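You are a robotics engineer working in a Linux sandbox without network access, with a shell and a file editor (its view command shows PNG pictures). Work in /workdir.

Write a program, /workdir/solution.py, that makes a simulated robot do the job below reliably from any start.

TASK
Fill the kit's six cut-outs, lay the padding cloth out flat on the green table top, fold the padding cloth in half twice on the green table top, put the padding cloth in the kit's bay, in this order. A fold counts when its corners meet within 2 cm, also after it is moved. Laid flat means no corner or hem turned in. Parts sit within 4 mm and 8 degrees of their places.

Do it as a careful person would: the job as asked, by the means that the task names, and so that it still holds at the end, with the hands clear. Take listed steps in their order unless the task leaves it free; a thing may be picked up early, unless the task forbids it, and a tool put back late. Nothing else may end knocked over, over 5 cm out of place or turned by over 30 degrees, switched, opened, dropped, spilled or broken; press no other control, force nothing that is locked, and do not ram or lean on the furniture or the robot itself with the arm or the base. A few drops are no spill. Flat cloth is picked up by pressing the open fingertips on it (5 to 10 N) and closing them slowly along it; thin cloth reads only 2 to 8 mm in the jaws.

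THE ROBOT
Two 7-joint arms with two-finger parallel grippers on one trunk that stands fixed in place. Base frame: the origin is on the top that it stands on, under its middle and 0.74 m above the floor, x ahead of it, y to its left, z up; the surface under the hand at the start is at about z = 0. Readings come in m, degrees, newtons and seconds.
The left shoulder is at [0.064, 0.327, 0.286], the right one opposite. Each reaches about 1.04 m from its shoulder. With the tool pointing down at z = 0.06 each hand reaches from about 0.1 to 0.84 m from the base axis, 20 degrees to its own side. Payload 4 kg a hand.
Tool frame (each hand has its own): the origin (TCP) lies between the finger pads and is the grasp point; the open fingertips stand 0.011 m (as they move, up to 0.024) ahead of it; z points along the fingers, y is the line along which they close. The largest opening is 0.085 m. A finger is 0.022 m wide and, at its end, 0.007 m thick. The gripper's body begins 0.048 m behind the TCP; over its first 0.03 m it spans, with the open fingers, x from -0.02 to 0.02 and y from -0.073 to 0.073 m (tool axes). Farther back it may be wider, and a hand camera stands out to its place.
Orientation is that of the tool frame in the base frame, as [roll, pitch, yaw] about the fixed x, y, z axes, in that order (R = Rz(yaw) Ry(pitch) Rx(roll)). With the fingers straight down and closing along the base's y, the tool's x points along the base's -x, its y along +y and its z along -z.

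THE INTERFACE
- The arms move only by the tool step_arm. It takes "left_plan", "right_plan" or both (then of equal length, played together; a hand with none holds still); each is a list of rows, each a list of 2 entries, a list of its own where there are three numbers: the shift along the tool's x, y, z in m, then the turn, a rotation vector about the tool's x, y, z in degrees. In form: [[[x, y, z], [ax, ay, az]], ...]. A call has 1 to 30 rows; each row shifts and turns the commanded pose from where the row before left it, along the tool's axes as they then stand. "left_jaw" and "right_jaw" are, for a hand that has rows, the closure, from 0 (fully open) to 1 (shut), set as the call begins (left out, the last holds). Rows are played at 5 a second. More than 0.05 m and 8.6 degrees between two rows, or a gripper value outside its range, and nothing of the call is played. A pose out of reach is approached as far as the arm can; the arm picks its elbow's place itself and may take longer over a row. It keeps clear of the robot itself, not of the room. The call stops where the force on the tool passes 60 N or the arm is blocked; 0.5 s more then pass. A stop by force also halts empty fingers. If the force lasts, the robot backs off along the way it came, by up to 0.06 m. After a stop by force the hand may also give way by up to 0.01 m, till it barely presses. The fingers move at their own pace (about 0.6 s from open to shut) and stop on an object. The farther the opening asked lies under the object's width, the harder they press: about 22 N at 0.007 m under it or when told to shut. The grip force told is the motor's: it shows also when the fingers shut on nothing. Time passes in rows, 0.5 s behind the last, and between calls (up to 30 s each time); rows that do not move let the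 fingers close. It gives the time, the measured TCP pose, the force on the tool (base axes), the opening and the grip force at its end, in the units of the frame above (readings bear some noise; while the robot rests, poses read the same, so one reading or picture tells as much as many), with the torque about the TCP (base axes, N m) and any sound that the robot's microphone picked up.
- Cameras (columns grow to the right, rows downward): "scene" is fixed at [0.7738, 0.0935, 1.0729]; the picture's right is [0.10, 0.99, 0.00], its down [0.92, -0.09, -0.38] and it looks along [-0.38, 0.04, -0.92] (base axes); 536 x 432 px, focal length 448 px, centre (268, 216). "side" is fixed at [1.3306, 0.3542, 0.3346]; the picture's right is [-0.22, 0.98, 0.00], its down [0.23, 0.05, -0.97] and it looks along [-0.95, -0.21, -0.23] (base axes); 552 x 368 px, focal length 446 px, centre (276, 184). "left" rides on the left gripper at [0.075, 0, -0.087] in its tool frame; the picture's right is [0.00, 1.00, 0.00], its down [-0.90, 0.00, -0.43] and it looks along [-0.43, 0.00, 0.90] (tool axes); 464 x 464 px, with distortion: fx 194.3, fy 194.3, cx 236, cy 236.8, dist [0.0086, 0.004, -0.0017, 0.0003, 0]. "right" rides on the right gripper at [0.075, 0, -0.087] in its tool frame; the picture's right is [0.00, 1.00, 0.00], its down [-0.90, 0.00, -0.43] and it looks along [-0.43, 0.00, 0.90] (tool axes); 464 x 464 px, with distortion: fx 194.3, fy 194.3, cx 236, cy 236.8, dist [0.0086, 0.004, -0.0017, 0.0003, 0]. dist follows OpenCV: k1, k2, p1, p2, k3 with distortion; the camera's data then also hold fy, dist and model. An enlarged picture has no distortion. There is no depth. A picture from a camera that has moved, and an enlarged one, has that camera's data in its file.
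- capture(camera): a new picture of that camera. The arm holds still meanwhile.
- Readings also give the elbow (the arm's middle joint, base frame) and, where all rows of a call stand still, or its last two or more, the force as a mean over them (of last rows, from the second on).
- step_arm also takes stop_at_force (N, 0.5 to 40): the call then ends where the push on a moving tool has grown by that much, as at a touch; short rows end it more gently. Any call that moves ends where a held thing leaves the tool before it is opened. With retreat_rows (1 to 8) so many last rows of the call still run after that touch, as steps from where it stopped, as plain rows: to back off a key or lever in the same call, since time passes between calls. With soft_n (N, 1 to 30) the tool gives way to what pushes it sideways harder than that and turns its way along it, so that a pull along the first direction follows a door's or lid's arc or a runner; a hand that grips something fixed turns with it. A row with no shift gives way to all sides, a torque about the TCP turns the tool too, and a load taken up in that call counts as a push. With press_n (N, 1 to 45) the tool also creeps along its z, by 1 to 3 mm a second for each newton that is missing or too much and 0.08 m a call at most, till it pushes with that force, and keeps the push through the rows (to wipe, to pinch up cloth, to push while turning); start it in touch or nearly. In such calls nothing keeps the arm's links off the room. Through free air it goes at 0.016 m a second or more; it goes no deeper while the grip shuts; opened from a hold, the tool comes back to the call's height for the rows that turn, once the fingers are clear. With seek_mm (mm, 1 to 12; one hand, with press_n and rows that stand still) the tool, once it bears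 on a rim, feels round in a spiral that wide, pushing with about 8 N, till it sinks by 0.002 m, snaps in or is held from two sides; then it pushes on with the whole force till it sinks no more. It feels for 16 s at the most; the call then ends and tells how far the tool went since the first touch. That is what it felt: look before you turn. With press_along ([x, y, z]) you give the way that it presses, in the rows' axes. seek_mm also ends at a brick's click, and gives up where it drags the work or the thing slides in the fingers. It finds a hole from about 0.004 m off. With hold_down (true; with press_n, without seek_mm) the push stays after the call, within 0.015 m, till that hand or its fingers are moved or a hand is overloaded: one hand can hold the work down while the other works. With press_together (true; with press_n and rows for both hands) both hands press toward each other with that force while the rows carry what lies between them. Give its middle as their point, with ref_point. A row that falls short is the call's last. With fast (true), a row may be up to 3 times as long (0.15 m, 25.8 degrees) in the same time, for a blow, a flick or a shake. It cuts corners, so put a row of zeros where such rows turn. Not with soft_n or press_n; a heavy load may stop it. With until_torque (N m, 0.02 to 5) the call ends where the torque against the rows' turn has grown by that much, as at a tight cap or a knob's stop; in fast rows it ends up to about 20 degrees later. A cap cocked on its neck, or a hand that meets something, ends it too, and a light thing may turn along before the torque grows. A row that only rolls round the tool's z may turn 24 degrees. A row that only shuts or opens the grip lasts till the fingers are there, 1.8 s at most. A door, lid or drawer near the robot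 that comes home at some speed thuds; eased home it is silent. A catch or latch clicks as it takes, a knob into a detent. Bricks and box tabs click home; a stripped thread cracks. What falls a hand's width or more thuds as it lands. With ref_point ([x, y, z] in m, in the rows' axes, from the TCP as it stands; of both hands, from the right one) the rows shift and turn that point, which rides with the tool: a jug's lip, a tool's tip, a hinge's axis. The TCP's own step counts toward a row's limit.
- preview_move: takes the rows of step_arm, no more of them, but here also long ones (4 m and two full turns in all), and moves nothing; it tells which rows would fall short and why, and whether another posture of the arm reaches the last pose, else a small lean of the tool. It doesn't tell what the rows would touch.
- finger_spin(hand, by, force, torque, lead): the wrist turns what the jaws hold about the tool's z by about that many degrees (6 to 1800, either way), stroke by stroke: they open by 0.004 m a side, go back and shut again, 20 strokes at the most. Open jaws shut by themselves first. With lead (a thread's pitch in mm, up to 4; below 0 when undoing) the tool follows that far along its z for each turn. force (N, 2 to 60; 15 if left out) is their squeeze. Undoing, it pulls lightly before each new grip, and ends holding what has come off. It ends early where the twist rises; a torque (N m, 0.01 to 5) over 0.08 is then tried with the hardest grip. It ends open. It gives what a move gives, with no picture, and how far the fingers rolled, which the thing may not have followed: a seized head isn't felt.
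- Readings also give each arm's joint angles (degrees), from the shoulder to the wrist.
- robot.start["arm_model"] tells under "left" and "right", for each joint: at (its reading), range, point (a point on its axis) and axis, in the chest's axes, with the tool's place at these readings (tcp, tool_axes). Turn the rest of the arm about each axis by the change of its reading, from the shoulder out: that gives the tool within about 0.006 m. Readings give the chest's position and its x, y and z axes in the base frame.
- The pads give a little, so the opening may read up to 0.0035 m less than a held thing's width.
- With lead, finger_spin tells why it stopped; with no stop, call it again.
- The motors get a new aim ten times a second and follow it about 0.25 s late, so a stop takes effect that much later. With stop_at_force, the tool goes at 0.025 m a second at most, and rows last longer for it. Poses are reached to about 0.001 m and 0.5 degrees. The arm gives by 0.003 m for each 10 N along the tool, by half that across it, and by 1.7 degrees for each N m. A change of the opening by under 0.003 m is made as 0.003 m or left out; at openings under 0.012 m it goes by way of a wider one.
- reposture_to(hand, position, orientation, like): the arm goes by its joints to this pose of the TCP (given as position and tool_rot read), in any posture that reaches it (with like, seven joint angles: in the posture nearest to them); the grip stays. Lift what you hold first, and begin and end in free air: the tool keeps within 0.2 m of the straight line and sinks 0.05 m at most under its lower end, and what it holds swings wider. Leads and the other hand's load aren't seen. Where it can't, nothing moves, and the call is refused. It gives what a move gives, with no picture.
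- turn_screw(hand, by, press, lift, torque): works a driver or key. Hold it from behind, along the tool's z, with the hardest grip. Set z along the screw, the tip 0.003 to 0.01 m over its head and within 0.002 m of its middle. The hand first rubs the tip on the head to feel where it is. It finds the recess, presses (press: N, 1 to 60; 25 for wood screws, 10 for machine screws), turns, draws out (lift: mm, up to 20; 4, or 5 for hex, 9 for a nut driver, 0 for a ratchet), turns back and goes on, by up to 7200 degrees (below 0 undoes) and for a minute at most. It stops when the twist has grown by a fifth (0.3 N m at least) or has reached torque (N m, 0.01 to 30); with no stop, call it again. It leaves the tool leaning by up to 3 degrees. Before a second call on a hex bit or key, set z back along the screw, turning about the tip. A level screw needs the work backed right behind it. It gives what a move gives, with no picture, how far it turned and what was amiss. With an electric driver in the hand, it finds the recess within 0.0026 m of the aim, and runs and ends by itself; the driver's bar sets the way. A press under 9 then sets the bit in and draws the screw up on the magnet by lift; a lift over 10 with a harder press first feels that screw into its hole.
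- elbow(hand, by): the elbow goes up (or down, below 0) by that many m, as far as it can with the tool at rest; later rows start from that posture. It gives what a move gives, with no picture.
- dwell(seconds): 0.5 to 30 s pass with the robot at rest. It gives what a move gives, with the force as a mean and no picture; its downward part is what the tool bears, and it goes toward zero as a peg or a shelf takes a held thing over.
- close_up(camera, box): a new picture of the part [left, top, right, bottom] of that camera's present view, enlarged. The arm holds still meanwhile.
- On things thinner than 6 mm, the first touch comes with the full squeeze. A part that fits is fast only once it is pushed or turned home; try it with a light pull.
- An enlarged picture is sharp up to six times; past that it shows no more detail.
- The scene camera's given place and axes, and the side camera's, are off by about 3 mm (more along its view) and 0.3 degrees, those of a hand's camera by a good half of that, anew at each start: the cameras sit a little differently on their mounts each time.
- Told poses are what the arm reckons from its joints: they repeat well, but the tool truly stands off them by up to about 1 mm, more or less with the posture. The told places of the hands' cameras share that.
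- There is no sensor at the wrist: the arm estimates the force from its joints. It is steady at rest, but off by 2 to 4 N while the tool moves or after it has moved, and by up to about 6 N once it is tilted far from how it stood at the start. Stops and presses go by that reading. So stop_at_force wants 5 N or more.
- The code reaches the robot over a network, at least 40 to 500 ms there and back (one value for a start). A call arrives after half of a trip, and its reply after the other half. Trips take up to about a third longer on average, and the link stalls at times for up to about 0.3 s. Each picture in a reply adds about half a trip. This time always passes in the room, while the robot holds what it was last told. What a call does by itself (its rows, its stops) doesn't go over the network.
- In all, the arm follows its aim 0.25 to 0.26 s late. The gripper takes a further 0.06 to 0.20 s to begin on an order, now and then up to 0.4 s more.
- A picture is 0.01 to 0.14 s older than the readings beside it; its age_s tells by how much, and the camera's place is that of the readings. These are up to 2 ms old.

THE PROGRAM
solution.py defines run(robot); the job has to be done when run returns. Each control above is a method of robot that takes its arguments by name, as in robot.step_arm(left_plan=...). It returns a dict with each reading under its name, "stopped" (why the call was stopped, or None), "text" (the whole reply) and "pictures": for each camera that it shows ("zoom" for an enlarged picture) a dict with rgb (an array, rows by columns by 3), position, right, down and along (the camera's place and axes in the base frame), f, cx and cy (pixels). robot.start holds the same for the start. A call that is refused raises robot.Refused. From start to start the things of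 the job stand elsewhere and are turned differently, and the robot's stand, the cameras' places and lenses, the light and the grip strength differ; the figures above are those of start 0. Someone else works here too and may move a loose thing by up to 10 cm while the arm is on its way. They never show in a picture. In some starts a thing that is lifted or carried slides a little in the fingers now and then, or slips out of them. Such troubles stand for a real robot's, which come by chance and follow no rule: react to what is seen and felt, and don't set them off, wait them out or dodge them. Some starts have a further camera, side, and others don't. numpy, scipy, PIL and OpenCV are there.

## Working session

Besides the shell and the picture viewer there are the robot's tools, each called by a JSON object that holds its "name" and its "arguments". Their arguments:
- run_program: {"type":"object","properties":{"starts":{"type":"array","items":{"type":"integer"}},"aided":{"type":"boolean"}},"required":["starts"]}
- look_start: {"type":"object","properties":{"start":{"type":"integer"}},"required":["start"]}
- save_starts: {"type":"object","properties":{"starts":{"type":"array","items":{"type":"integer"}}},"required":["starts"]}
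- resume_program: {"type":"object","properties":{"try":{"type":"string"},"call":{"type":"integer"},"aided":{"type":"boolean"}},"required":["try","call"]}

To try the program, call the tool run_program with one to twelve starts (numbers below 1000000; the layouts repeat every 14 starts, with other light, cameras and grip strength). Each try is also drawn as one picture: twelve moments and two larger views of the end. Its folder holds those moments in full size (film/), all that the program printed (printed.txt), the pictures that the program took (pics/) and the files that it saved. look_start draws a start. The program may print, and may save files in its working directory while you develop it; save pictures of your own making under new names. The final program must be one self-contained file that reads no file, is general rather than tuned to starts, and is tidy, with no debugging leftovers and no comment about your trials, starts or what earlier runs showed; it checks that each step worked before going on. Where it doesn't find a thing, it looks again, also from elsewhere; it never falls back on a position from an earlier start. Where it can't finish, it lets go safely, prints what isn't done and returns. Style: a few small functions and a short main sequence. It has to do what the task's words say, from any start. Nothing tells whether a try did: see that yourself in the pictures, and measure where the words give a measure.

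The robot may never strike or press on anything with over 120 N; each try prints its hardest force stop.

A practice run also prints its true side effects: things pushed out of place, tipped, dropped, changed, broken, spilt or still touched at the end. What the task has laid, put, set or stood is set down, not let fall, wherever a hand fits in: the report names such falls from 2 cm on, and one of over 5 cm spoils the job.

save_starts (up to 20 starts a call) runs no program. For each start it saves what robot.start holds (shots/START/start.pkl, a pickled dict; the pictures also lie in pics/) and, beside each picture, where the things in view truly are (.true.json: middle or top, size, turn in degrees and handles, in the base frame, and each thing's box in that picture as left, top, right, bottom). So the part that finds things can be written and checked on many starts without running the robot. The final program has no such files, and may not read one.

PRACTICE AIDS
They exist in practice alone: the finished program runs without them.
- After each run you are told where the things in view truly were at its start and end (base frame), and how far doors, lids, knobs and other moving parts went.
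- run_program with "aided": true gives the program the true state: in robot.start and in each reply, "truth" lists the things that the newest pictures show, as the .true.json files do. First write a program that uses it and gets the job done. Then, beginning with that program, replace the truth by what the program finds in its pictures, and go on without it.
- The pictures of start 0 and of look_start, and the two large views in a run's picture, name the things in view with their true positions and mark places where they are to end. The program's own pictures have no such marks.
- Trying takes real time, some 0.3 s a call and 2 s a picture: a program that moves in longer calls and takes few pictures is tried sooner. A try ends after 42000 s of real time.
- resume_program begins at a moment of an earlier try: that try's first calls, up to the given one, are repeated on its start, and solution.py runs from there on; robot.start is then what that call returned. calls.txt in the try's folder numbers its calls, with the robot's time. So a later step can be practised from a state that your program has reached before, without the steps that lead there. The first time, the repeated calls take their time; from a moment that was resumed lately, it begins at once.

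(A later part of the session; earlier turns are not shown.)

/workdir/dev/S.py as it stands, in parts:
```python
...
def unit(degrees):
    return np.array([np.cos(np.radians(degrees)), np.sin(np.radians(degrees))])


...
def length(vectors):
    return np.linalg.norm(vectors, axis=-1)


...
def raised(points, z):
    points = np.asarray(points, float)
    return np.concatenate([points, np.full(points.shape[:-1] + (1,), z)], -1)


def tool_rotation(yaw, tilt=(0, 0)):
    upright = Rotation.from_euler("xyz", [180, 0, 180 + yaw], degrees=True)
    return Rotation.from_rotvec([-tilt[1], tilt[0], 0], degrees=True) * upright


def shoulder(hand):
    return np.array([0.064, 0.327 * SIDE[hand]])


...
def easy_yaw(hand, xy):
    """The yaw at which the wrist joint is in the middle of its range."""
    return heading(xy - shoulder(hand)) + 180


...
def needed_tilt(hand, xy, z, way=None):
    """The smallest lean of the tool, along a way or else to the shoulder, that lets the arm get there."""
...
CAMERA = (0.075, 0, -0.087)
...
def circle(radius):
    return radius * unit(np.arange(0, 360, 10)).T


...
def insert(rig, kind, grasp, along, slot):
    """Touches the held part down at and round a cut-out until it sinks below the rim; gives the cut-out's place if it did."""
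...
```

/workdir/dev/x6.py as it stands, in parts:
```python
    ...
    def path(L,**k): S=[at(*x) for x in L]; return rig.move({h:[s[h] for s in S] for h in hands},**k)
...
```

View /workdir/dev/m1.png

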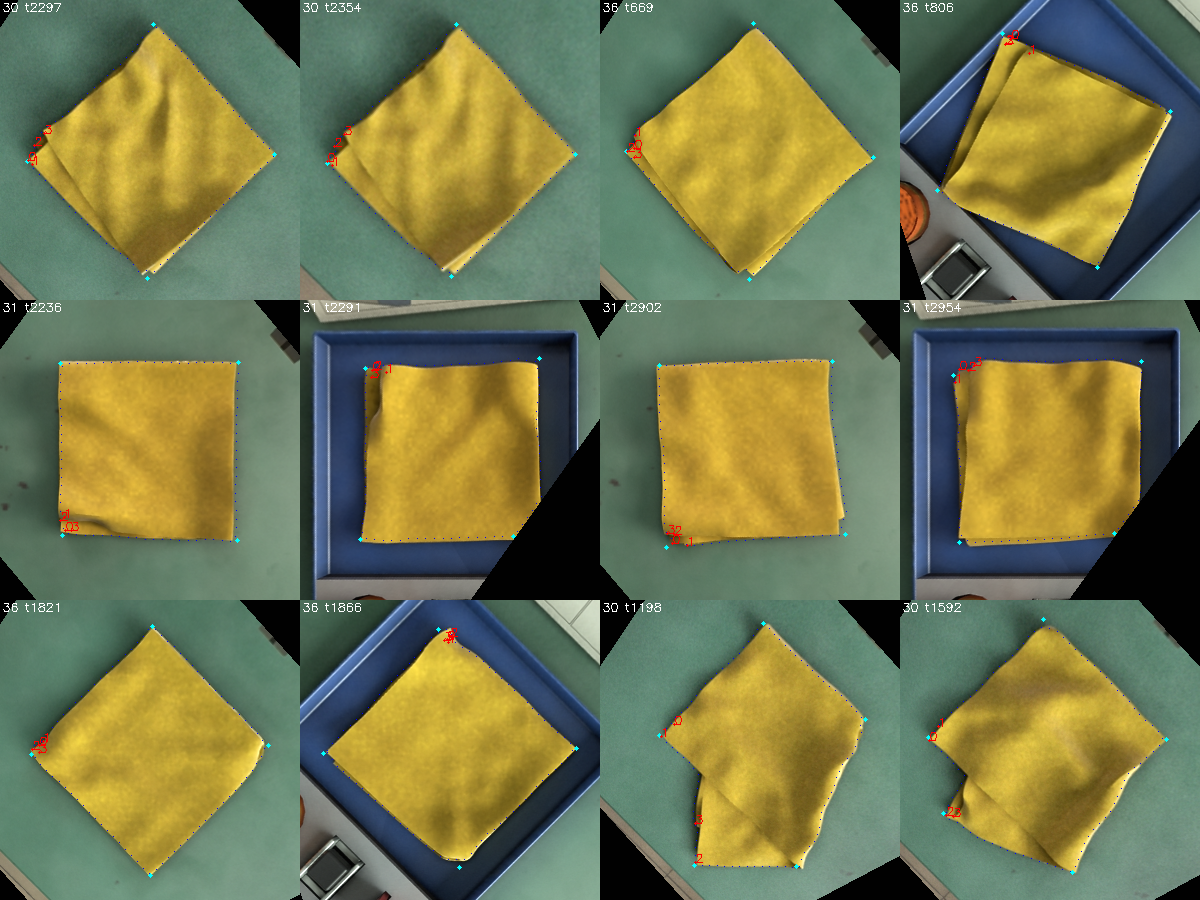

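```bash
cd /workdir; cat > dev/ed.py <<'E'
def sub(f,a,b):
    s=open(f).read(); assert s.count(a)==1,(f,a,s.count(a)); open(f,'w').write(s.replace(a,b))
A,B,C,D,E,F,G,H,I=['/workdir/src/%s.py'%n for n in('a_core','b_eyes','c_kit','d_fill','e_shape','f_hands','g_spread','h_fold','i_main')]
E
cat dev/S.py; python3 - <<'E'
import sys; sys.path.insert(0,'/workdir/dev')
from S import *
# coverage of the survey circle by the hand camera
def cover(r,radius,extra):
    near=shoulder('left')+r*unit(-20); yaw=easy_yaw('left',near); aside=0.1*radius+extra
    xy=near+(0.055-aside)*unit(yaw); z=1.45*radius; tilt=needed_tilt('left',xy,z); R=tool_rotation(yaw,tilt)
    for rr in np.arange(radius+0.02,0,-0.005):
        x,y,zz=(R.inv().apply(raised(near+circle(rr),0)-raised(xy,z))-CAMERA).T
        rim=(236,236.8)+194.3*(np.array([y,-0.903*x-0.43*zz])/np.maximum(0.903*zz-0.43*x,0.03)).T
        if rim.min()>0 and rim.max()<464: return '%d(t%d)'%(rr*1000,length(tilt))
for radius in (0.27,0.22,0.17):
    for r in (0.25,0.3,0.35,0.4,0.5,0.62): print(radius,r,cover(r,radius,0),cover(r,radius,max(0,0.38-r)),cover(r,radius,max(0,0.38-r)+0.03),cover(r,radius,max(0,0.42-r)))
E
```

```text
import sys; sys.path.insert(0,'/workdir/dev'); import dev
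"""Fill the kit's cut-outs, spread the padding cloth, fold it twice and put it in the bay."""
import contextlib
import itertools
from collections import namedtuple

import cv2
import numpy as np
from scipy.optimize import least_squares
from scipy.spatial.transform import Rotation

SIDE = {"left": 1, "right": -1}
FULL_GAP = 0.085
OTHER = {"left": "right", "right": "left"}
STILL = [[0, 0, 0], [0, 0, 0]]

# A hand's pose: TCP place, yaw (the camera is on the side yaw + 180, the jaws close along
# yaw + 90) and tilt (the way the wrist leans, in degrees; None leans only as reach needs).
Pose = namedtuple("Pose", "xy z yaw tilt", defaults=(None, None))


class Failed(Exception):
    """A step of the job could not be done."""


# ---------------------------------------------------------------- geometry

def unit(degrees):
    return np.array([np.cos(np.radians(degrees)), np.sin(np.radians(degrees))])


def heading(vector):
    return np.degrees(np.arctan2(vector[1], vector[0]))


def length(vectors):
    return np.linalg.norm(vectors, axis=-1)


def cross(a, b):
    return a[..., 0] * b[..., 1] - a[..., 1] * b[..., 0]


def wrap(angle, centre=0, period=360):
    return (angle - centre + period / 2) % period - period / 2 + centre


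def turned(points, degrees):
    return np.asarray(points, float) @ np.array([unit(degrees), unit(degrees + 90)])


def raised(points, z):
    points = np.asarray(points, float)
    return np.concatenate([points, np.full(points.shape[:-1] + (1,), z)], -1)


def tool_rotation(yaw, tilt=(0, 0)):
    upright = Rotation.from_euler("xyz", [180, 0, 180 + yaw], degrees=True)
    return Rotation.from_rotvec([-tilt[1], tilt[0], 0], degrees=True) * upright


def shoulder(hand):
    return np.array([0.064, 0.327 * SIDE[hand]])


def reach(hand, xy):
    return length(xy - shoulder(hand))


def easy_yaw(hand, xy):
    """The yaw at which the wrist joint is in the middle of its range."""
    return heading(xy - shoulder(hand)) + 180


def fitting_yaw(hand, xy, yaw, period=360):
    return wrap(yaw, easy_yaw(hand, xy), period)


def strain(hand, xy, yaw):
    """A cost that grows as a yaw nears the end of the wrist's range."""
    turn = abs(yaw - easy_yaw(hand, xy))
    return turn / 100 + max(turn - 125, 0) / 5 + max(turn - 155, 0) * 3


def needed_tilt(hand, xy, z, way=None):
    """The smallest lean of the tool, along a way or else to the shoulder, that lets the arm get there."""
    upper, fore, tool = 0.421, 0.315, 0.31
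    way = unit(easy_yaw(hand, xy) if way is None else way)
    for lean in sorted(range(-50, 51), key=abs):
        wrist = xy + tool * np.sin(np.radians(lean)) * way
        out, up = reach(hand, wrist), z + tool * np.cos(np.radians(lean)) - 0.286
        span = np.hypot(out, up)
        if 0.262 < span < 0.715:
            opening = np.arccos((upper ** 2 + span ** 2 - fore ** 2) / (2 * upper * span))
            lift = np.degrees(np.arctan2(out, up) - opening)
            bend = np.degrees(np.arccos((span ** 2 - upper ** 2 - fore ** 2) / (2 * upper * fore)))
            if lift > 8 and 180 - lift - bend - lean * way @ unit(easy_yaw(hand, wrist)) < 110:
                return lean * way
    return np.zeros(2)


def leans(hands, poses):
    """The tilts for hands that move together: as reach needs, the left one away from the right when they are close."""
    apart = np.subtract(poses[0].xy, poses[-1].xy)
    way = heading(apart) + 90 if 0 < length(apart) < 0.3 else None
    splay = 11 * unit(heading(apart)) * (0 < length(apart) < 0.16)
    return [needed_tilt(hand, pose.xy, pose.z, way) + side * splay * (hand == "left")
            for hand, pose, side in zip(hands, poses, (1, -1))]


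# ---------------------------------------------------------------- arms

class Arms:
    """Moves the hands through poses and keeps the latest readings."""

    def __init__(self, robot):
        self.robot = robot
        self.reading = robot.start

    def call(self, control, **arguments):
        reply = getattr(self.robot, control)(**arguments)
        if "left_position" in reply:
            self.reading = reply
        dev.called(self, control, reply)  #dev
        return reply

    def gap(self, hand):
        return self.reading[hand + "_finger_gap"]

    def force(self, hand):
        return np.array(self.reading[hand + "_wrist_force"])

    def pose(self, hand):
        """The measured pose, its yaw counted as the wrist joint is wound."""
        x, y, z = self.reading[hand + "_position"]
        rotation = Rotation.from_euler("xyz", self.reading[hand + "_tool_rot"], degrees=True)
        spin = (rotation * tool_rotation(0).inv()).as_quat()
        wound = easy_yaw(hand, (x, y)) - SIDE[hand] * self.reading[hand + "_joint angles"][6]
        yaw = wrap(np.degrees(2 * np.arctan2(spin[2], spin[3])), wound)
        lean = (rotation * tool_rotation(yaw).inv()).as_rotvec(degrees=True)
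        return Pose(np.array([x, y]), z, yaw, np.array([lean[1], -lean[0]]))

    def rows(self, paths, step, turn):
        """Rows that take the hands through their lists of poses together."""
        now = {hand: np.hstack(self.pose(hand)) for hand in paths}
        plans = {hand + "_plan": [] for hand in paths}
        for poses in zip(*paths.values()):
            goals = {hand: np.hstack([xy, z, now[hand][3] if yaw is None else yaw, lean if tilt is None else tilt])
                     for hand, (xy, z, yaw, tilt), lean in zip(paths, poses, leans(paths, poses))}
            changes = np.array([goals[hand] - now[hand] for hand in paths])
            count = 1 + int(max(length(changes[:, :3]).max() / step, length(changes[:, 3:]).max() / turn))
            for hand, change in zip(paths, changes):
                rotations = [tool_rotation(state[3], state[4:])
                             for state in np.linspace(now[hand], goals[hand], count + 1)]
                plans[hand + "_plan"] += [[a.inv().apply(change[:3] / count).tolist(),
                                           (a.inv() * b).as_rotvec(degrees=True).tolist()]
                                          for a, b in zip(rotations, rotations[1:])]
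            now = goals
        return plans

    def move(self, paths, step=0.045, turn=8, settle=0, gap=None, **options):
        """Takes each hand through its list of poses; tells whether all arrived."""
        plans = {name: plan + [STILL] * settle for name, plan in self.rows(paths, step, turn).items()}
        if gap is not None:
            options.update({hand + "_jaw": 1 - gap / FULL_GAP for hand in paths})
        for first in range(0, max(map(len, plans.values())), 30):
            part = {name: plan[first:first + 30] for name, plan in plans.items()}
            if self.call("step_arm", **part, **options)["stopped"]:
                return False
        dev.short(self, paths)  #dev
        return all(length(np.hstack(self.pose(hand))[:3] - np.hstack(path[-1][:2])) < 0.014
                   for hand, path in paths.items())

    def go(self, hand, *path, **options):
        return self.move({hand: path}, **options)

    def can(self, paths):
        """Whether the hands would get through their poses."""
        reply = self.call("preview_move", **self.rows(paths, 0.3, 60))
        dev.log("preview", reply["text"][:150])  #dev
        return not any("fall short" in key for key in reply)

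    def grip(self, hands, gap, rows=3, **options):
        """Sets the jaws while the hands stand still."""
        for hand in hands:
            options.update({hand + "_plan": [STILL] * rows, hand + "_jaw": 1 - gap / FULL_GAP})
        return self.call("step_arm", **options)

    def rise(self, hands, z, **options):
        poses = {hand: self.pose(hand) for hand in hands}
        return self.move({hand: [Pose(pose.xy, max(pose.z, z))] for hand, pose in poses.items()}, **options)

    def travel(self, hand, goal, *rest, **options):
        """Goes to a pose on an arc round the shoulder, which a straight line may pass too near."""
        here = self.pose(hand)
        ends = [(easy_yaw(hand, xy), reach(hand, xy), z, here.yaw if yaw is None else yaw)
                for xy, z, yaw, _ in (here, goal)]
        arc = np.linspace(*ends, 2 + int(abs(ends[1][0] - ends[0][0]) / 25))[1:-1]
        path = [Pose(shoulder(hand) - max(out, 0.29) * unit(angle), z, yaw) for angle, out, z, yaw in arc]
        return self.go(hand, *path, goal, *rest, **options)

    def park(self, hand, swing=20):
        """Takes a hand up and aside, and unwinds its arm if that is in an awkward posture."""
        spot, pose = shoulder(hand) + 0.52 * unit(SIDE[hand] * swing), self.pose(hand)
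        outside = shoulder(hand) - max(reach(hand, pose.xy), 0.34) * unit(easy_yaw(hand, pose.xy))
        if length(pose.xy - spot) > 0.01:
            self.go(hand, Pose(pose.xy, max(pose.z, 0.13)), Pose(outside, max(pose.z, 0.3)))
            self.travel(hand, Pose(spot, 0.36, 180))
        joints = self.reading[hand + "_joint angles"]
        if joints[1] < 3 or abs(joints[2]) > 50 or length(self.pose(hand).xy - spot) > 0.02:
            dev.log("reposture", hand, joints)  #dev
            with contextlib.suppress(self.robot.Refused):
                self.call("reposture_to", hand=hand, position=[*spot.tolist(), 0.36],
                          orientation=[180, 0, 0], like=[-swing, 30, 0, 90, 0, 70, swing])


# ---------------------------------------------------------------- pictures

CAMERA = (0.075, 0, -0.087)


class Picture:
    """A camera picture with its place in the room; colours are relative to the table's green."""

    def __init__(self, data, green=1.0):
        self.rgb = (np.asarray(data["rgb"], np.float32) + 2) / np.float32(green)
        self.position = np.array(data["position"])
        self.axes = np.array([data["right"], data["down"], data["along"]]).T
        self.focal = np.array([data["f"], data.get("fy") or data["f"]])
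        self.centre = np.array([data["cx"], data["cy"]])
        self.dist = data.get("dist")

    def pixels(self, points):
        seen = (np.asarray(points, float) - self.position) @ self.axes
        flat = seen[..., :2] / np.maximum(seen[..., 2:], 1e-3)
        if self.dist is not None:
            k1, k2, p1, p2, k3 = self.dist
            x, y = np.clip(flat[..., 0], -3, 3), np.clip(flat[..., 1], -3, 3)
            r = x * x + y * y
            scale = 1 + r * (k1 + r * (k2 + r * k3))
            flat = np.stack([x * scale + 2 * p1 * x * y + p2 * (r + 2 * x * x),
                             y * scale + 2 * p2 * x * y + p1 * (r + 2 * y * y)], -1)
        return self.centre + self.focal * flat

    def colours(self, points, blur=0.8):
        """The log colours at a grid of points; NaN where the picture does not show them."""
        uv = np.clip(self.pixels(points), -9, 9999).astype(np.float32)
        image = np.log(cv2.GaussianBlur(self.rgb, (0, 0), blur))
        return cv2.remap(image, uv[..., 0], uv[..., 1], cv2.INTER_LINEAR, borderValue=[np.nan] * 3)


class Plan:
    """A picture redrawn as seen from above, on a level plane; rows run along y, columns along x."""

    def __init__(self, picture, centre, half, cell, z=0.0):
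        self.cell, self.z = cell, z
        steps = np.arange(-round(half / cell), round(half / cell) + 1) * cell
        self.xy = np.asarray(centre) + np.dstack(np.meshgrid(steps, steps))
        red, green, blue = np.moveaxis(picture.colours(raised(self.xy, z)), -1, 0)
        self.seen = np.isfinite(green)
        self.light, self.red, self.blue = green, red - green, blue - green

    def mask(self, colour):
        red, blue = self.red, self.blue
        return {"green": (abs(red) < 0.16) & (abs(blue) < 0.2),
                "orange": (red > 0.78) & (blue < -0.3),
                "red": (red > 0.7) & (blue > -0.3),
                "pink": (red > 0.42) & (blue > -0.15),
                "yellow": (red > 0.25) & (red < 0.78) & (blue < -0.22),
                "grey": (red > 0.1) & (red < 0.5) & (abs(blue - 0.15) < 0.2) & (self.light > -0.5),
                "blue": (blue > 0.35) & (red < 0.25)}[colour]

    def disc(self, radius):
        size = 2 * round(radius / self.cell) + 1
        return cv2.getStructuringElement(cv2.MORPH_ELLIPSE, (size, size))

    def grown(self, mask, by):
        return cv2.dilate(mask.astype(np.uint8), self.disc(by)) > 0

    def blobs(self, mask, bridge):
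        """The mask's connected patches, largest first, with gaps up to bridge closed."""
        closed = cv2.morphologyEx(mask.astype(np.uint8), cv2.MORPH_CLOSE, self.disc(bridge / 2))
        _, labels, stats, _ = cv2.connectedComponentsWithStats(closed)
        return [labels == 1 + i for i in np.argsort(-stats[1:, 4])[:40]]

    def matches(self, feature, shapes, yaws, margin=0.002):
        """Yields the score, place and yaw of each match of some (polygon, value) pairs, best first."""
        radius = max(length(shape).max() for shape, _ in shapes)
        size = int(np.ceil((radius + margin) / self.cell))
        feature = np.nan_to_num(feature.astype(np.float32))
        feature += np.float32(0.01) * (np.indices(feature.shape).sum(0) % 2)
        best, best_yaw = -1, 0
        for yaw in yaws:
            drawing = np.zeros((2 * size + 1,) * 2, np.float32)
            for shape, value in shapes:
                corners = np.round((turned(shape, yaw) / self.cell + size) * 16).astype(np.int32)
                cv2.fillPoly(drawing, [corners], value, shift=4)
            scores = cv2.matchTemplate(feature, cv2.GaussianBlur(drawing, (0, 0), 1), cv2.TM_CCOEFF_NORMED)
            best, best_yaw = np.maximum(best, scores), np.where(scores > best, yaw, best_yaw)
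        places = self.xy[size:-size, size:-size]
        while True:
            cell = np.unravel_index(best.argmax(), best.shape)
            yield best[cell], places[cell], best_yaw[cell]
            best[length(places - places[cell]) < 1.5 * radius] = -1

    def within(self, polygon):
        corners = np.round((polygon - self.xy[0, 0]) / self.cell).astype(np.int32)
        return cv2.fillPoly(np.zeros(self.seen.shape, np.uint8), [corners], 1) > 0


class Rig(Arms):
    """The arms together with the cameras on their hands."""

    def __init__(self, robot):
        super().__init__(robot)
        self.green = {}
        self.bias = {hand: np.zeros(2) for hand in SIDE}

    def picture(self, hand, point=None, radius=None):
        """A hand camera's whole view, or an enlargement of what lies round a point."""
        pose = self.pose(hand)
        rotation = tool_rotation(pose.yaw, pose.tilt)
        if point is None:
            data = self.call("capture", camera=hand)["pictures"][hand]
        else:
            x, y, z = (rotation.inv().apply(point + raised(circle(radius), 0) - raised(pose.xy, pose.z)) - CAMERA).T
            rim = (236, 236.8) + 194.3 * (np.array([y, -0.903 * x - 0.43 * z]) / np.maximum(0.903 * z - 0.43 * x, 0.03)).T
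            frame = np.r_[np.clip(rim.min(0), 0, 424), np.clip(rim.max(0), 40, 464)]
< truncated lines 329-1141 >
...                     for corner, along in ((first, first.ahead), (second, second.behind))])
    facing = heading(second.tip - first.tip) - 90
    turn = wrap(work.yaw + 90 - heading(grips["left"][0] - grips["right"][0]))
    way = work.yaw + 180 * (abs(wrap(facing + turn - work.yaw)) > 90)
    dev.log("hem", first.tip, second.tip, first.angle, second.angle, dev.which(first.tip), dev.which(second.tip), "way", way, "turn", turn)  #dev
    end = Place(work.xy + (CLOTH / 2 - 0.017) * unit(way), way)
    if (pinch(rig, stance(rig, grips, turn, work.xy), 0.042) and tauten(rig, CLOTH - 0.045)
            and lay(rig, turn, end, Glide(0.305, 0.245, 0.12))):
        rig.grip(SIDE, 0, rows=4, press_n=4)
        wider = {hand: [Pose(rig.pose(hand).xy + 0.026 * SIDE[hand] * unit(work.yaw + 90), rig.pose(hand).z)] for hand in SIDE}
        rig.move(wider, step=0.01, gap=0.052, press_n=4)
        rig.rise(SIDE, HOVER_Z, step=0.02)
    return -unit(way)


def iron_corner(rig, hand, yaw, tip, out, missing):
    """Pins the cloth with one finger of a leaning hand while the other lifts a turned-over corner outward and lays it flat."""
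    pin, stroke = np.clip(2 * missing + 0.028, 0.055, 0.09), []
    for gap, lean in zip(np.linspace(0.012, pin - 0.02, 7), (12, 12, 12, 11, 9, 6, 0)):
        ahead = np.interp(gap, (0.02, 0.05, FULL_GAP), (0.024, 0.0215, 0.011))
        along, z = turned((gap / 2 + 0.007, ahead), lean)
        stroke.append((gap, Pose(tip + (along - pin) * out, z + 0.001, yaw, -lean * out)))
    if come_down(rig, {hand: stroke[0][1]._replace(z=TOUCH_Z + 0.002)}, stroke[0][0]):
        for gap, pose in stroke:
            rig.go(hand, pose, turn=3, settle=2, gap=gap, press_n=7)


def unroll_corner(rig, hand, yaw, tip, out, missing):
    """Rolls a turned-under corner out against the table with the fingertips, and draws it back to its place."""
    start = Pose(tip - (missing + 0.012) * out, TOUCH_Z + 0.015, yaw)
    if come_down(rig, {hand: start}, 0):
        rig.go(hand, *[Pose(start.xy - share * missing * out, TOUCH_Z + z) for share, z in ((0.4, 0.005), (2, 0))], step=0.003)
        rig.grip([hand], 0, press_n=5)
        rig.go(hand, Pose(start.xy, rig.pose(hand).z), step=0.008, press_n=3)


def mend_corner(rig, stroke, tip, centre, missing):
    """Works on a curled corner with the hand that reaches it best."""
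    hand, out = min(SIDE, key=lambda each: abs(reach(each, tip) - 0.5)), heading(tip - centre)
    rig.park(OTHER[hand])
    stroke(rig, hand, stance(rig, {hand: (tip, out)})[hand].yaw, tip, unit(out), missing)
    dev.cl(stroke.__name__ + " " + str(dev.which(tip)))  #dev
    rig.rise([hand], 0.06, step=0.012)


def stretch_hem(rig, first, second):
    """Presses on the two ends of a hem and draws them apart."""
    along = heading(second - first)
    inset = turned([(0.017, 0.015), (-0.017, 0.015)], along)
    poses = stance(rig, share_out((first + inset[0], along), (second + inset[1], along)))
    by = max(CLOTH - length(second - first), 0) + 0.012
    if come_down(rig, poses, PRESS_GAP):
        rig.grip(SIDE, PRESS_GAP, rows=4, press_n=4)
        rig.move({hand: [Pose(pose.xy + by / 2 * unit(heading(pose.xy - poses[OTHER[hand]].xy)), rig.pose(hand).z)]
                  for hand, pose in poses.items()}, step=0.004, settle=1, press_n=4)
    rig.rise(SIDE, 0.06, step=0.012)
    dev.cl("stretched %.0f" % (by * 1000))  #dev


def smooth(rig, work, outline):
    """Takes curls and bumps out of the open cloth; gives its outline and by how much that falls short of the whole square."""
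    stretched, strokes = {}, np.zeros(4, int)
    while area(outline) > 0.84 * CLOTH ** 2:
        square = facing_first(frame(outline), work.yaw)
        ends = outline[np.argmax(outline @ (square - square.mean(0)).T, 0)]
        missing, hems = length(square - ends), sides(ends)
        dev.log("frame", np.round(sides(square) * 1000), np.round(length(square[:2] - square[2:]) * 1000), "hems", np.round(hems * 1000), "missing", np.round(missing * 1000))  #dev
        curled = [i for i in np.argsort(-missing) if strokes[i] < 5 and missing[i] > (0.0125 if strokes[i] else 0.0095)]
        slack = [i for i in np.argsort(hems) if stretched.get(i, 0) + 0.004 < hems[i] < CLOTH - 0.007]
        if curled and missing.max() < 0.036 and length(square.mean(0) - work.xy) < 0.06:
            worst = curled[0]
            mend_corner(rig, (iron_corner, unroll_corner)[strokes[worst] % 2], square[worst], square.mean(0), missing[worst])
            strokes[worst] += 1
        elif slack and missing.max() < 0.02 and all(hems[i] > CLOTH - 0.02 or i in slack for i in stretched):
            stretched[slack[0]] = hems[slack[0]]
            stretch_hem(rig, ends[slack[0]], ends[(slack[0] + 1) % 4])
        else:
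            return outline, max(missing.max(), 0.8 * (CLOTH - hems.min()))
        outline = survey(rig, middle(outline))
        dev.cl("survey area %.2f" % (area(outline) / CLOTH ** 2))  #dev
    return outline, np.inf


def spread(rig, work):
    """Opens the cloth out flat and square on the table; gives its corners."""
    misses, facing, shares, tolerance, unfurled = [], unit(0) / 2, [0], 0.0115, False
    for _ in range(24):
        dev.budget(rig, Failed)  #dev
        outline = survey(rig, work.xy)
        dev.cl("SURVEY area %.2f" % (area(outline) / CLOTH ** 2))  #dev
        outline, lack = smooth(rig, work, outline)
        if lack < tolerance:
            dev.cl("FLAT calls %d" % dev.N[0])  #dev
            return frame(outline)
        tolerance = min(tolerance + 0.002 * (lack < np.inf), 0.018)
        share = area(outline) / CLOTH ** 2
        cost, first, second = free_hem(outline, facing)
        dev.log("hem cost", cost)  #dev
        if cost < 4.3 and len(shares) < 6 and share > np.clip(shares[-1] + 0.05, 0.38, 0.75):
            facing, unfurled = lay_open(rig, work, first, second), False
            shares.append(share)
        else:
            unfurl(rig, work, take_up(rig, work, outline, misses, across=unfurled and share > 0.28))
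            facing, shares, unfurled = unit(0) / 2, [0], True
        let_go(rig, work)
    raise Failed("the cloth could not be laid out flat")


# ---------------------------------------------------------------- folding and packing

FOLD_PINCH, LEAD = 0.048, CLOTH / 4 - 0.006


def pinch_single(rig, poses):
    return pinch(rig, poses, FOLD_PINCH, 6)


def pinch_doubled(rig, poses):
    """Takes doubled cloth by its fold and lifts that a little, so that the other hand gathers both layers."""
    if not come_down(rig, poses, FOLD_PINCH):
        return False
    rig.grip(["right"], FOLD_PINCH, rows=5, press_n=8, hold_down=True)
    gather(rig, ["left"], FOLD_PINCH, 5, 8)
    crease = rig.pose("left")
    slack = 0.005 * unit(heading(poses["right"].xy - crease.xy))
    rig.go("left", crease._replace(xy=crease.xy + slack, z=crease.z + 0.035), step=0.012, settle=2)
    gather(rig, ["right"], FOLD_PINCH, 6, 8)
    rig.move({"left": [Pose(crease.xy, 0.06)], "right": [Pose(rig.pose("right").xy, 0.06)]}, step=0.012)
    dev.cl("pinched")  #dev
    return holding(rig, SIDE)


def slip_off(rig, hands, way):
    """Lets a laid fold out of the jaws without pushing its top layer back."""
    poses = {hand: rig.pose(hand) for hand in hands}
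    rig.move({hand: [Pose(pose.xy + 0.006 * unit(way), pose.z)] for hand, pose in poses.items()}, gap=0.018, settle=3)
    rig.move({hand: [Pose(pose.xy + 0.016 * unit(way), pose.z + 0.04)] for hand, pose in poses.items()}, step=0.01)
    dev.cl("released")  #dev


def track(start, end):
    """Where the folded edge goes, and how far it has turned, as the cloth's middle follows a smooth curve."""
    pull, t = length(end.xy - start.xy) / 3, np.linspace(0, 1, 13)[:, None]
    knots = start.xy, start.xy + pull * unit(start.yaw), end.xy - pull * unit(end.yaw), end.xy
    points = sum(ways * t ** i * (1 - t) ** (3 - i) * knot for i, (ways, knot) in enumerate(zip((1, 3, 3, 1), knots)))
    yaws = [*heading(np.gradient(points, axis=0).T)[1:-1], end.yaw]
    return [(xy + LEAD * unit(yaw), wrap(yaw - start.yaw)) for xy, yaw in zip(points[1:], yaws)]


def fold(rig, work, points, take_hold, inset, end):
    """Lifts the cloth by its middle line, so that the halves hang together, and draws it up over the table's edge."""
    a, b, c, d = points
    centre, edge = points.mean(0), work.edge
    line = wrap(heading(b + c - a - d), edge.yaw - 45, 180)
    offset = (length(b + c - a - d) / 4 - inset) * unit(line)
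    turn, beyond = edge.yaw - 90 - line, edge.xy - 0.03 * unit(edge.yaw)
    poses = stance(rig, {hand: (centre + side * offset, line + 90) for hand, side in SIDE.items()}, turn, edge.xy)
    dev.log("fold at", centre, line, turn, dev.foldcheck(centre, line), [p.yaw for p in poses.values()], "calls", dev.N[0])  #dev
    stops = [(beyond, 0.05, 0)] + [(xy, 0.05, by) for xy, by in track(edge, end)]
    stops[-1] = stops[-1][0], LAID_Z, stops[-1][2]
    if take_hold(rig, poses) and hang(rig, beyond, 0.2, turn) and carry(rig, SIDE, stops, step=0.015, settle=1):
        dev.cl("laid"); dev.peek(rig, "side", 0.12)  #dev
        slip_off(rig, SIDE, end.yaw)
    let_go(rig, work)


def folded(outline, way, width):
    """The corners of cloth that lies neatly folded with a crease of some width facing a way, or None."""
    points = facing_first(frame(outline), way)
    excess = sides(points) - np.tile((width, CLOTH / 2), 2)
    astray = max(abs(cv2.pointPolygonTest(np.float32(points) * 1000, point * 1000, True)) for point in outline) / 1000
    dev.result("fold1" if width == CLOTH else "fold2"); dev.cl("folded"); dev.log("CHECK excess", np.round(excess * 1000), "astray", round(astray * 1000), "missing", [round(1000 * length(outline - q).min()) for q in points], "calls", dev.N[0])  #dev
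    return points if -0.016 < excess.min() and excess.max() < 0.02 and astray < 0.014 else None


def first_fold(rig, work, points):
    end = Place(work.xy, (work.edge.yaw + 20) // 90 * 90)
    fold(rig, work, facing_first(points, work.edge.yaw), pinch_single, 0.021, end)
    return folded(survey(rig, end.xy, 0.22), end.yaw, CLOTH)


def second_fold(rig, work, points):
    end = Place(work.edge.xy + 0.15 * unit(work.edge.yaw), work.edge.yaw)
    fold(rig, work, np.roll(points, -1, 0), pinch_doubled, 0.0125, end)
    return folded(survey(rig, end.xy, 0.17), end.yaw, CLOTH / 2)


def draw_into_bay(rig, tray, crease):
    """Takes the folded cloth by its last crease and draws it along the table and over the bay's wall."""
    way, wall = unit(tray.yaw), tray.xy + turned((-0.115, BAY.mean(0)[1]), tray.yaw)
    turn, back = wrap(tray.yaw - crease.yaw), -unit(crease.yaw)
    course = track(Place(crease.xy + LEAD * back, crease.yaw), Place(wall + 0.03 * way, tray.yaw)) + [(wall + 0.179 * way, turn)]
    heights = (-0.09, -0.025, 0.03, 0.11, 0.179), (0.048, 0.09, 0.09, 0.065, BAY_FLOOR + LAID_Z + 0.003)
    stops = [(place, np.interp((place - wall) @ way, *heights), by) for place, by in course]
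    poses = stance(rig, {"left": (crease.xy + 0.003 * back, crease.yaw)}, turn, wall)
    if pinch(rig, poses, 0.038, 5, pinned=back) and carry(rig, ["left"], stops, step=0.015, settle=1):
        dev.cl("in"); dev.peek(rig, "side", 0.15)  #dev
        slip_off(rig, ["left"], tray.yaw)


def pack(rig, work, points):
    """Puts the folded cloth in the bay, taking it again if it stays behind; gives its corners if it lies there neatly."""
    tray = find_tray(rig)
    bay = tray.xy + turned(BAY.mean(0), tray.yaw)
    for shift in (0, 0), (0.005, 0.005), (-0.005, -0.005):
        facing = heading(points[1] - points[0]) - 90
        draw_into_bay(rig, tray, Place(points[:2].mean(0) + turned(shift, facing), facing))
        let_go(rig, work)
        outline = survey(rig, bay, 0.17)
        inside = turned(outline - bay, -tray.yaw)
        dev.log("BAY margins", np.round((inside.min(0) - BAY.min(0) + BAY.mean(0)) * 1000), np.round((BAY.max(0) - BAY.mean(0) - inside.max(0)) * 1000))  #dev
        if (abs(inside) < np.ptp(BAY, axis=0) / 2 + 0.004).all():
            return folded(outline, tray.yaw, CLOTH / 2)
        stayed = length(middle(outline) - points.mean(0)) < 0.05
        points = folded(outline, facing, CLOTH / 2) if stayed else None
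        if points is None:
            break
    return None


# ---------------------------------------------------------------- the job

def fill_kit(rig):
    tray = find_tray(rig)
    calibrate(rig, tray)
    for kind, index in itertools.product(KINDS, range(len(ROWS))):
        dev.log("FILL", kind.name, index)  #dev
        tray = fill(rig, tray, kind, index)


def stow_cloth(rig):
    """Spreads, folds and packs the cloth, starting over where a step does not come out neatly."""
    work = work_place(rig, find_tray(rig))
    dev.YAW[0] = work.yaw; dev.log("CLOTH calls", dev.N[0], work)  #dev
    for _ in range(8):
        points = spread(rig, work)
        for step in first_fold, second_fold, pack:
            points = step(rig, work, points)
            if points is None:
                break
        else:
            return
    raise Failed("the cloth did not end up neatly folded in the bay")


def withdraw(rig):
    """Sets down whatever a hand still holds, and takes both hands clear."""
    for hand in SIDE:
        if rig.gap(hand) > 0.001 and rig.reading[hand + "_grasp_force"] > 10:
            rig.go(hand, Pose(rig.pose(hand).xy, TOUCH_Z), step=0.005, stop_at_force=6)
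            rig.grip([hand], min(rig.gap(hand) + 0.02, FULL_GAP))
    rig.park("right")
    rig.park("left")


def run(robot):
    rig = Rig(robot)
    dev.RESUMED[0] = robot.start["time"] > 1  #dev
    steps = [(fill_kit, "filling the cut-outs"), (stow_cloth, "spreading, folding and packing the cloth")]
    steps = steps[dev.RESUMED[0]:]  #dev
    try:
        withdraw(rig)
        while steps:
            steps[0][0](rig)
            steps.pop(0)
    except (Failed, robot.Refused) as error:
        dev.log("FAILED", error)  #dev
        print(f"Stopped because {error}. Not done: {'; '.join(name for _, name in steps)}.")
    with contextlib.suppress(robot.Refused):
        withdraw(rig)
    dev.log("END real", dev.time.time() - dev.T0)  #dev
0.27 0.25 270(t0) 290(t3) 290(t0) 290(t0)
0.27 0.3 109(t20) 290(t3) 290(t0) 290(t0)
0.27 0.35 184(t10) 265(t3) 290(t0) 290(t0)
0.27 0.4 260(t0) 260(t0) 290(t0) 290(t0)
0.27 0.5 270(t0) 270(t0) 290(t0) 270(t0)
0.27 0.62 290(t1) 290(t1) 290(t7) 290(t1)
0.22 0.25 59(t27) 240(t3) 240(t0) 240(t0)
0.22 0.3 109(t18) 240(t3) 240(t0) 240(t0)
0.22 0.35 164(t9) 229(t3) 240(t0) 240(t0)
0.22 0.4 229(t0) 229(t0) 240(t0) 240(t0)
0.22 0.5 229(t0) 229(t0) 240(t0) 229(t0)
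0.22 0.62 229(t0) 229(t0) 240(t0) 229(t0)
0.17 0.25 79(t22) 190(t0) 190(t0) 190(t0)
0.17 0.3 114(t14) 190(t0) 190(t0) 190(t0)
0.17 0.35 159(t5) 190(t0) 190(t0) 190(t0)
0.17 0.4 190(t0) 190(t0) 190(t0) 190(t0)
0.17 0.5 190(t0) 190(t0) 190(t0) 190(t0)
0.17 0.62 190(t0) 190(t0) 190(t0) 190(t0)
```

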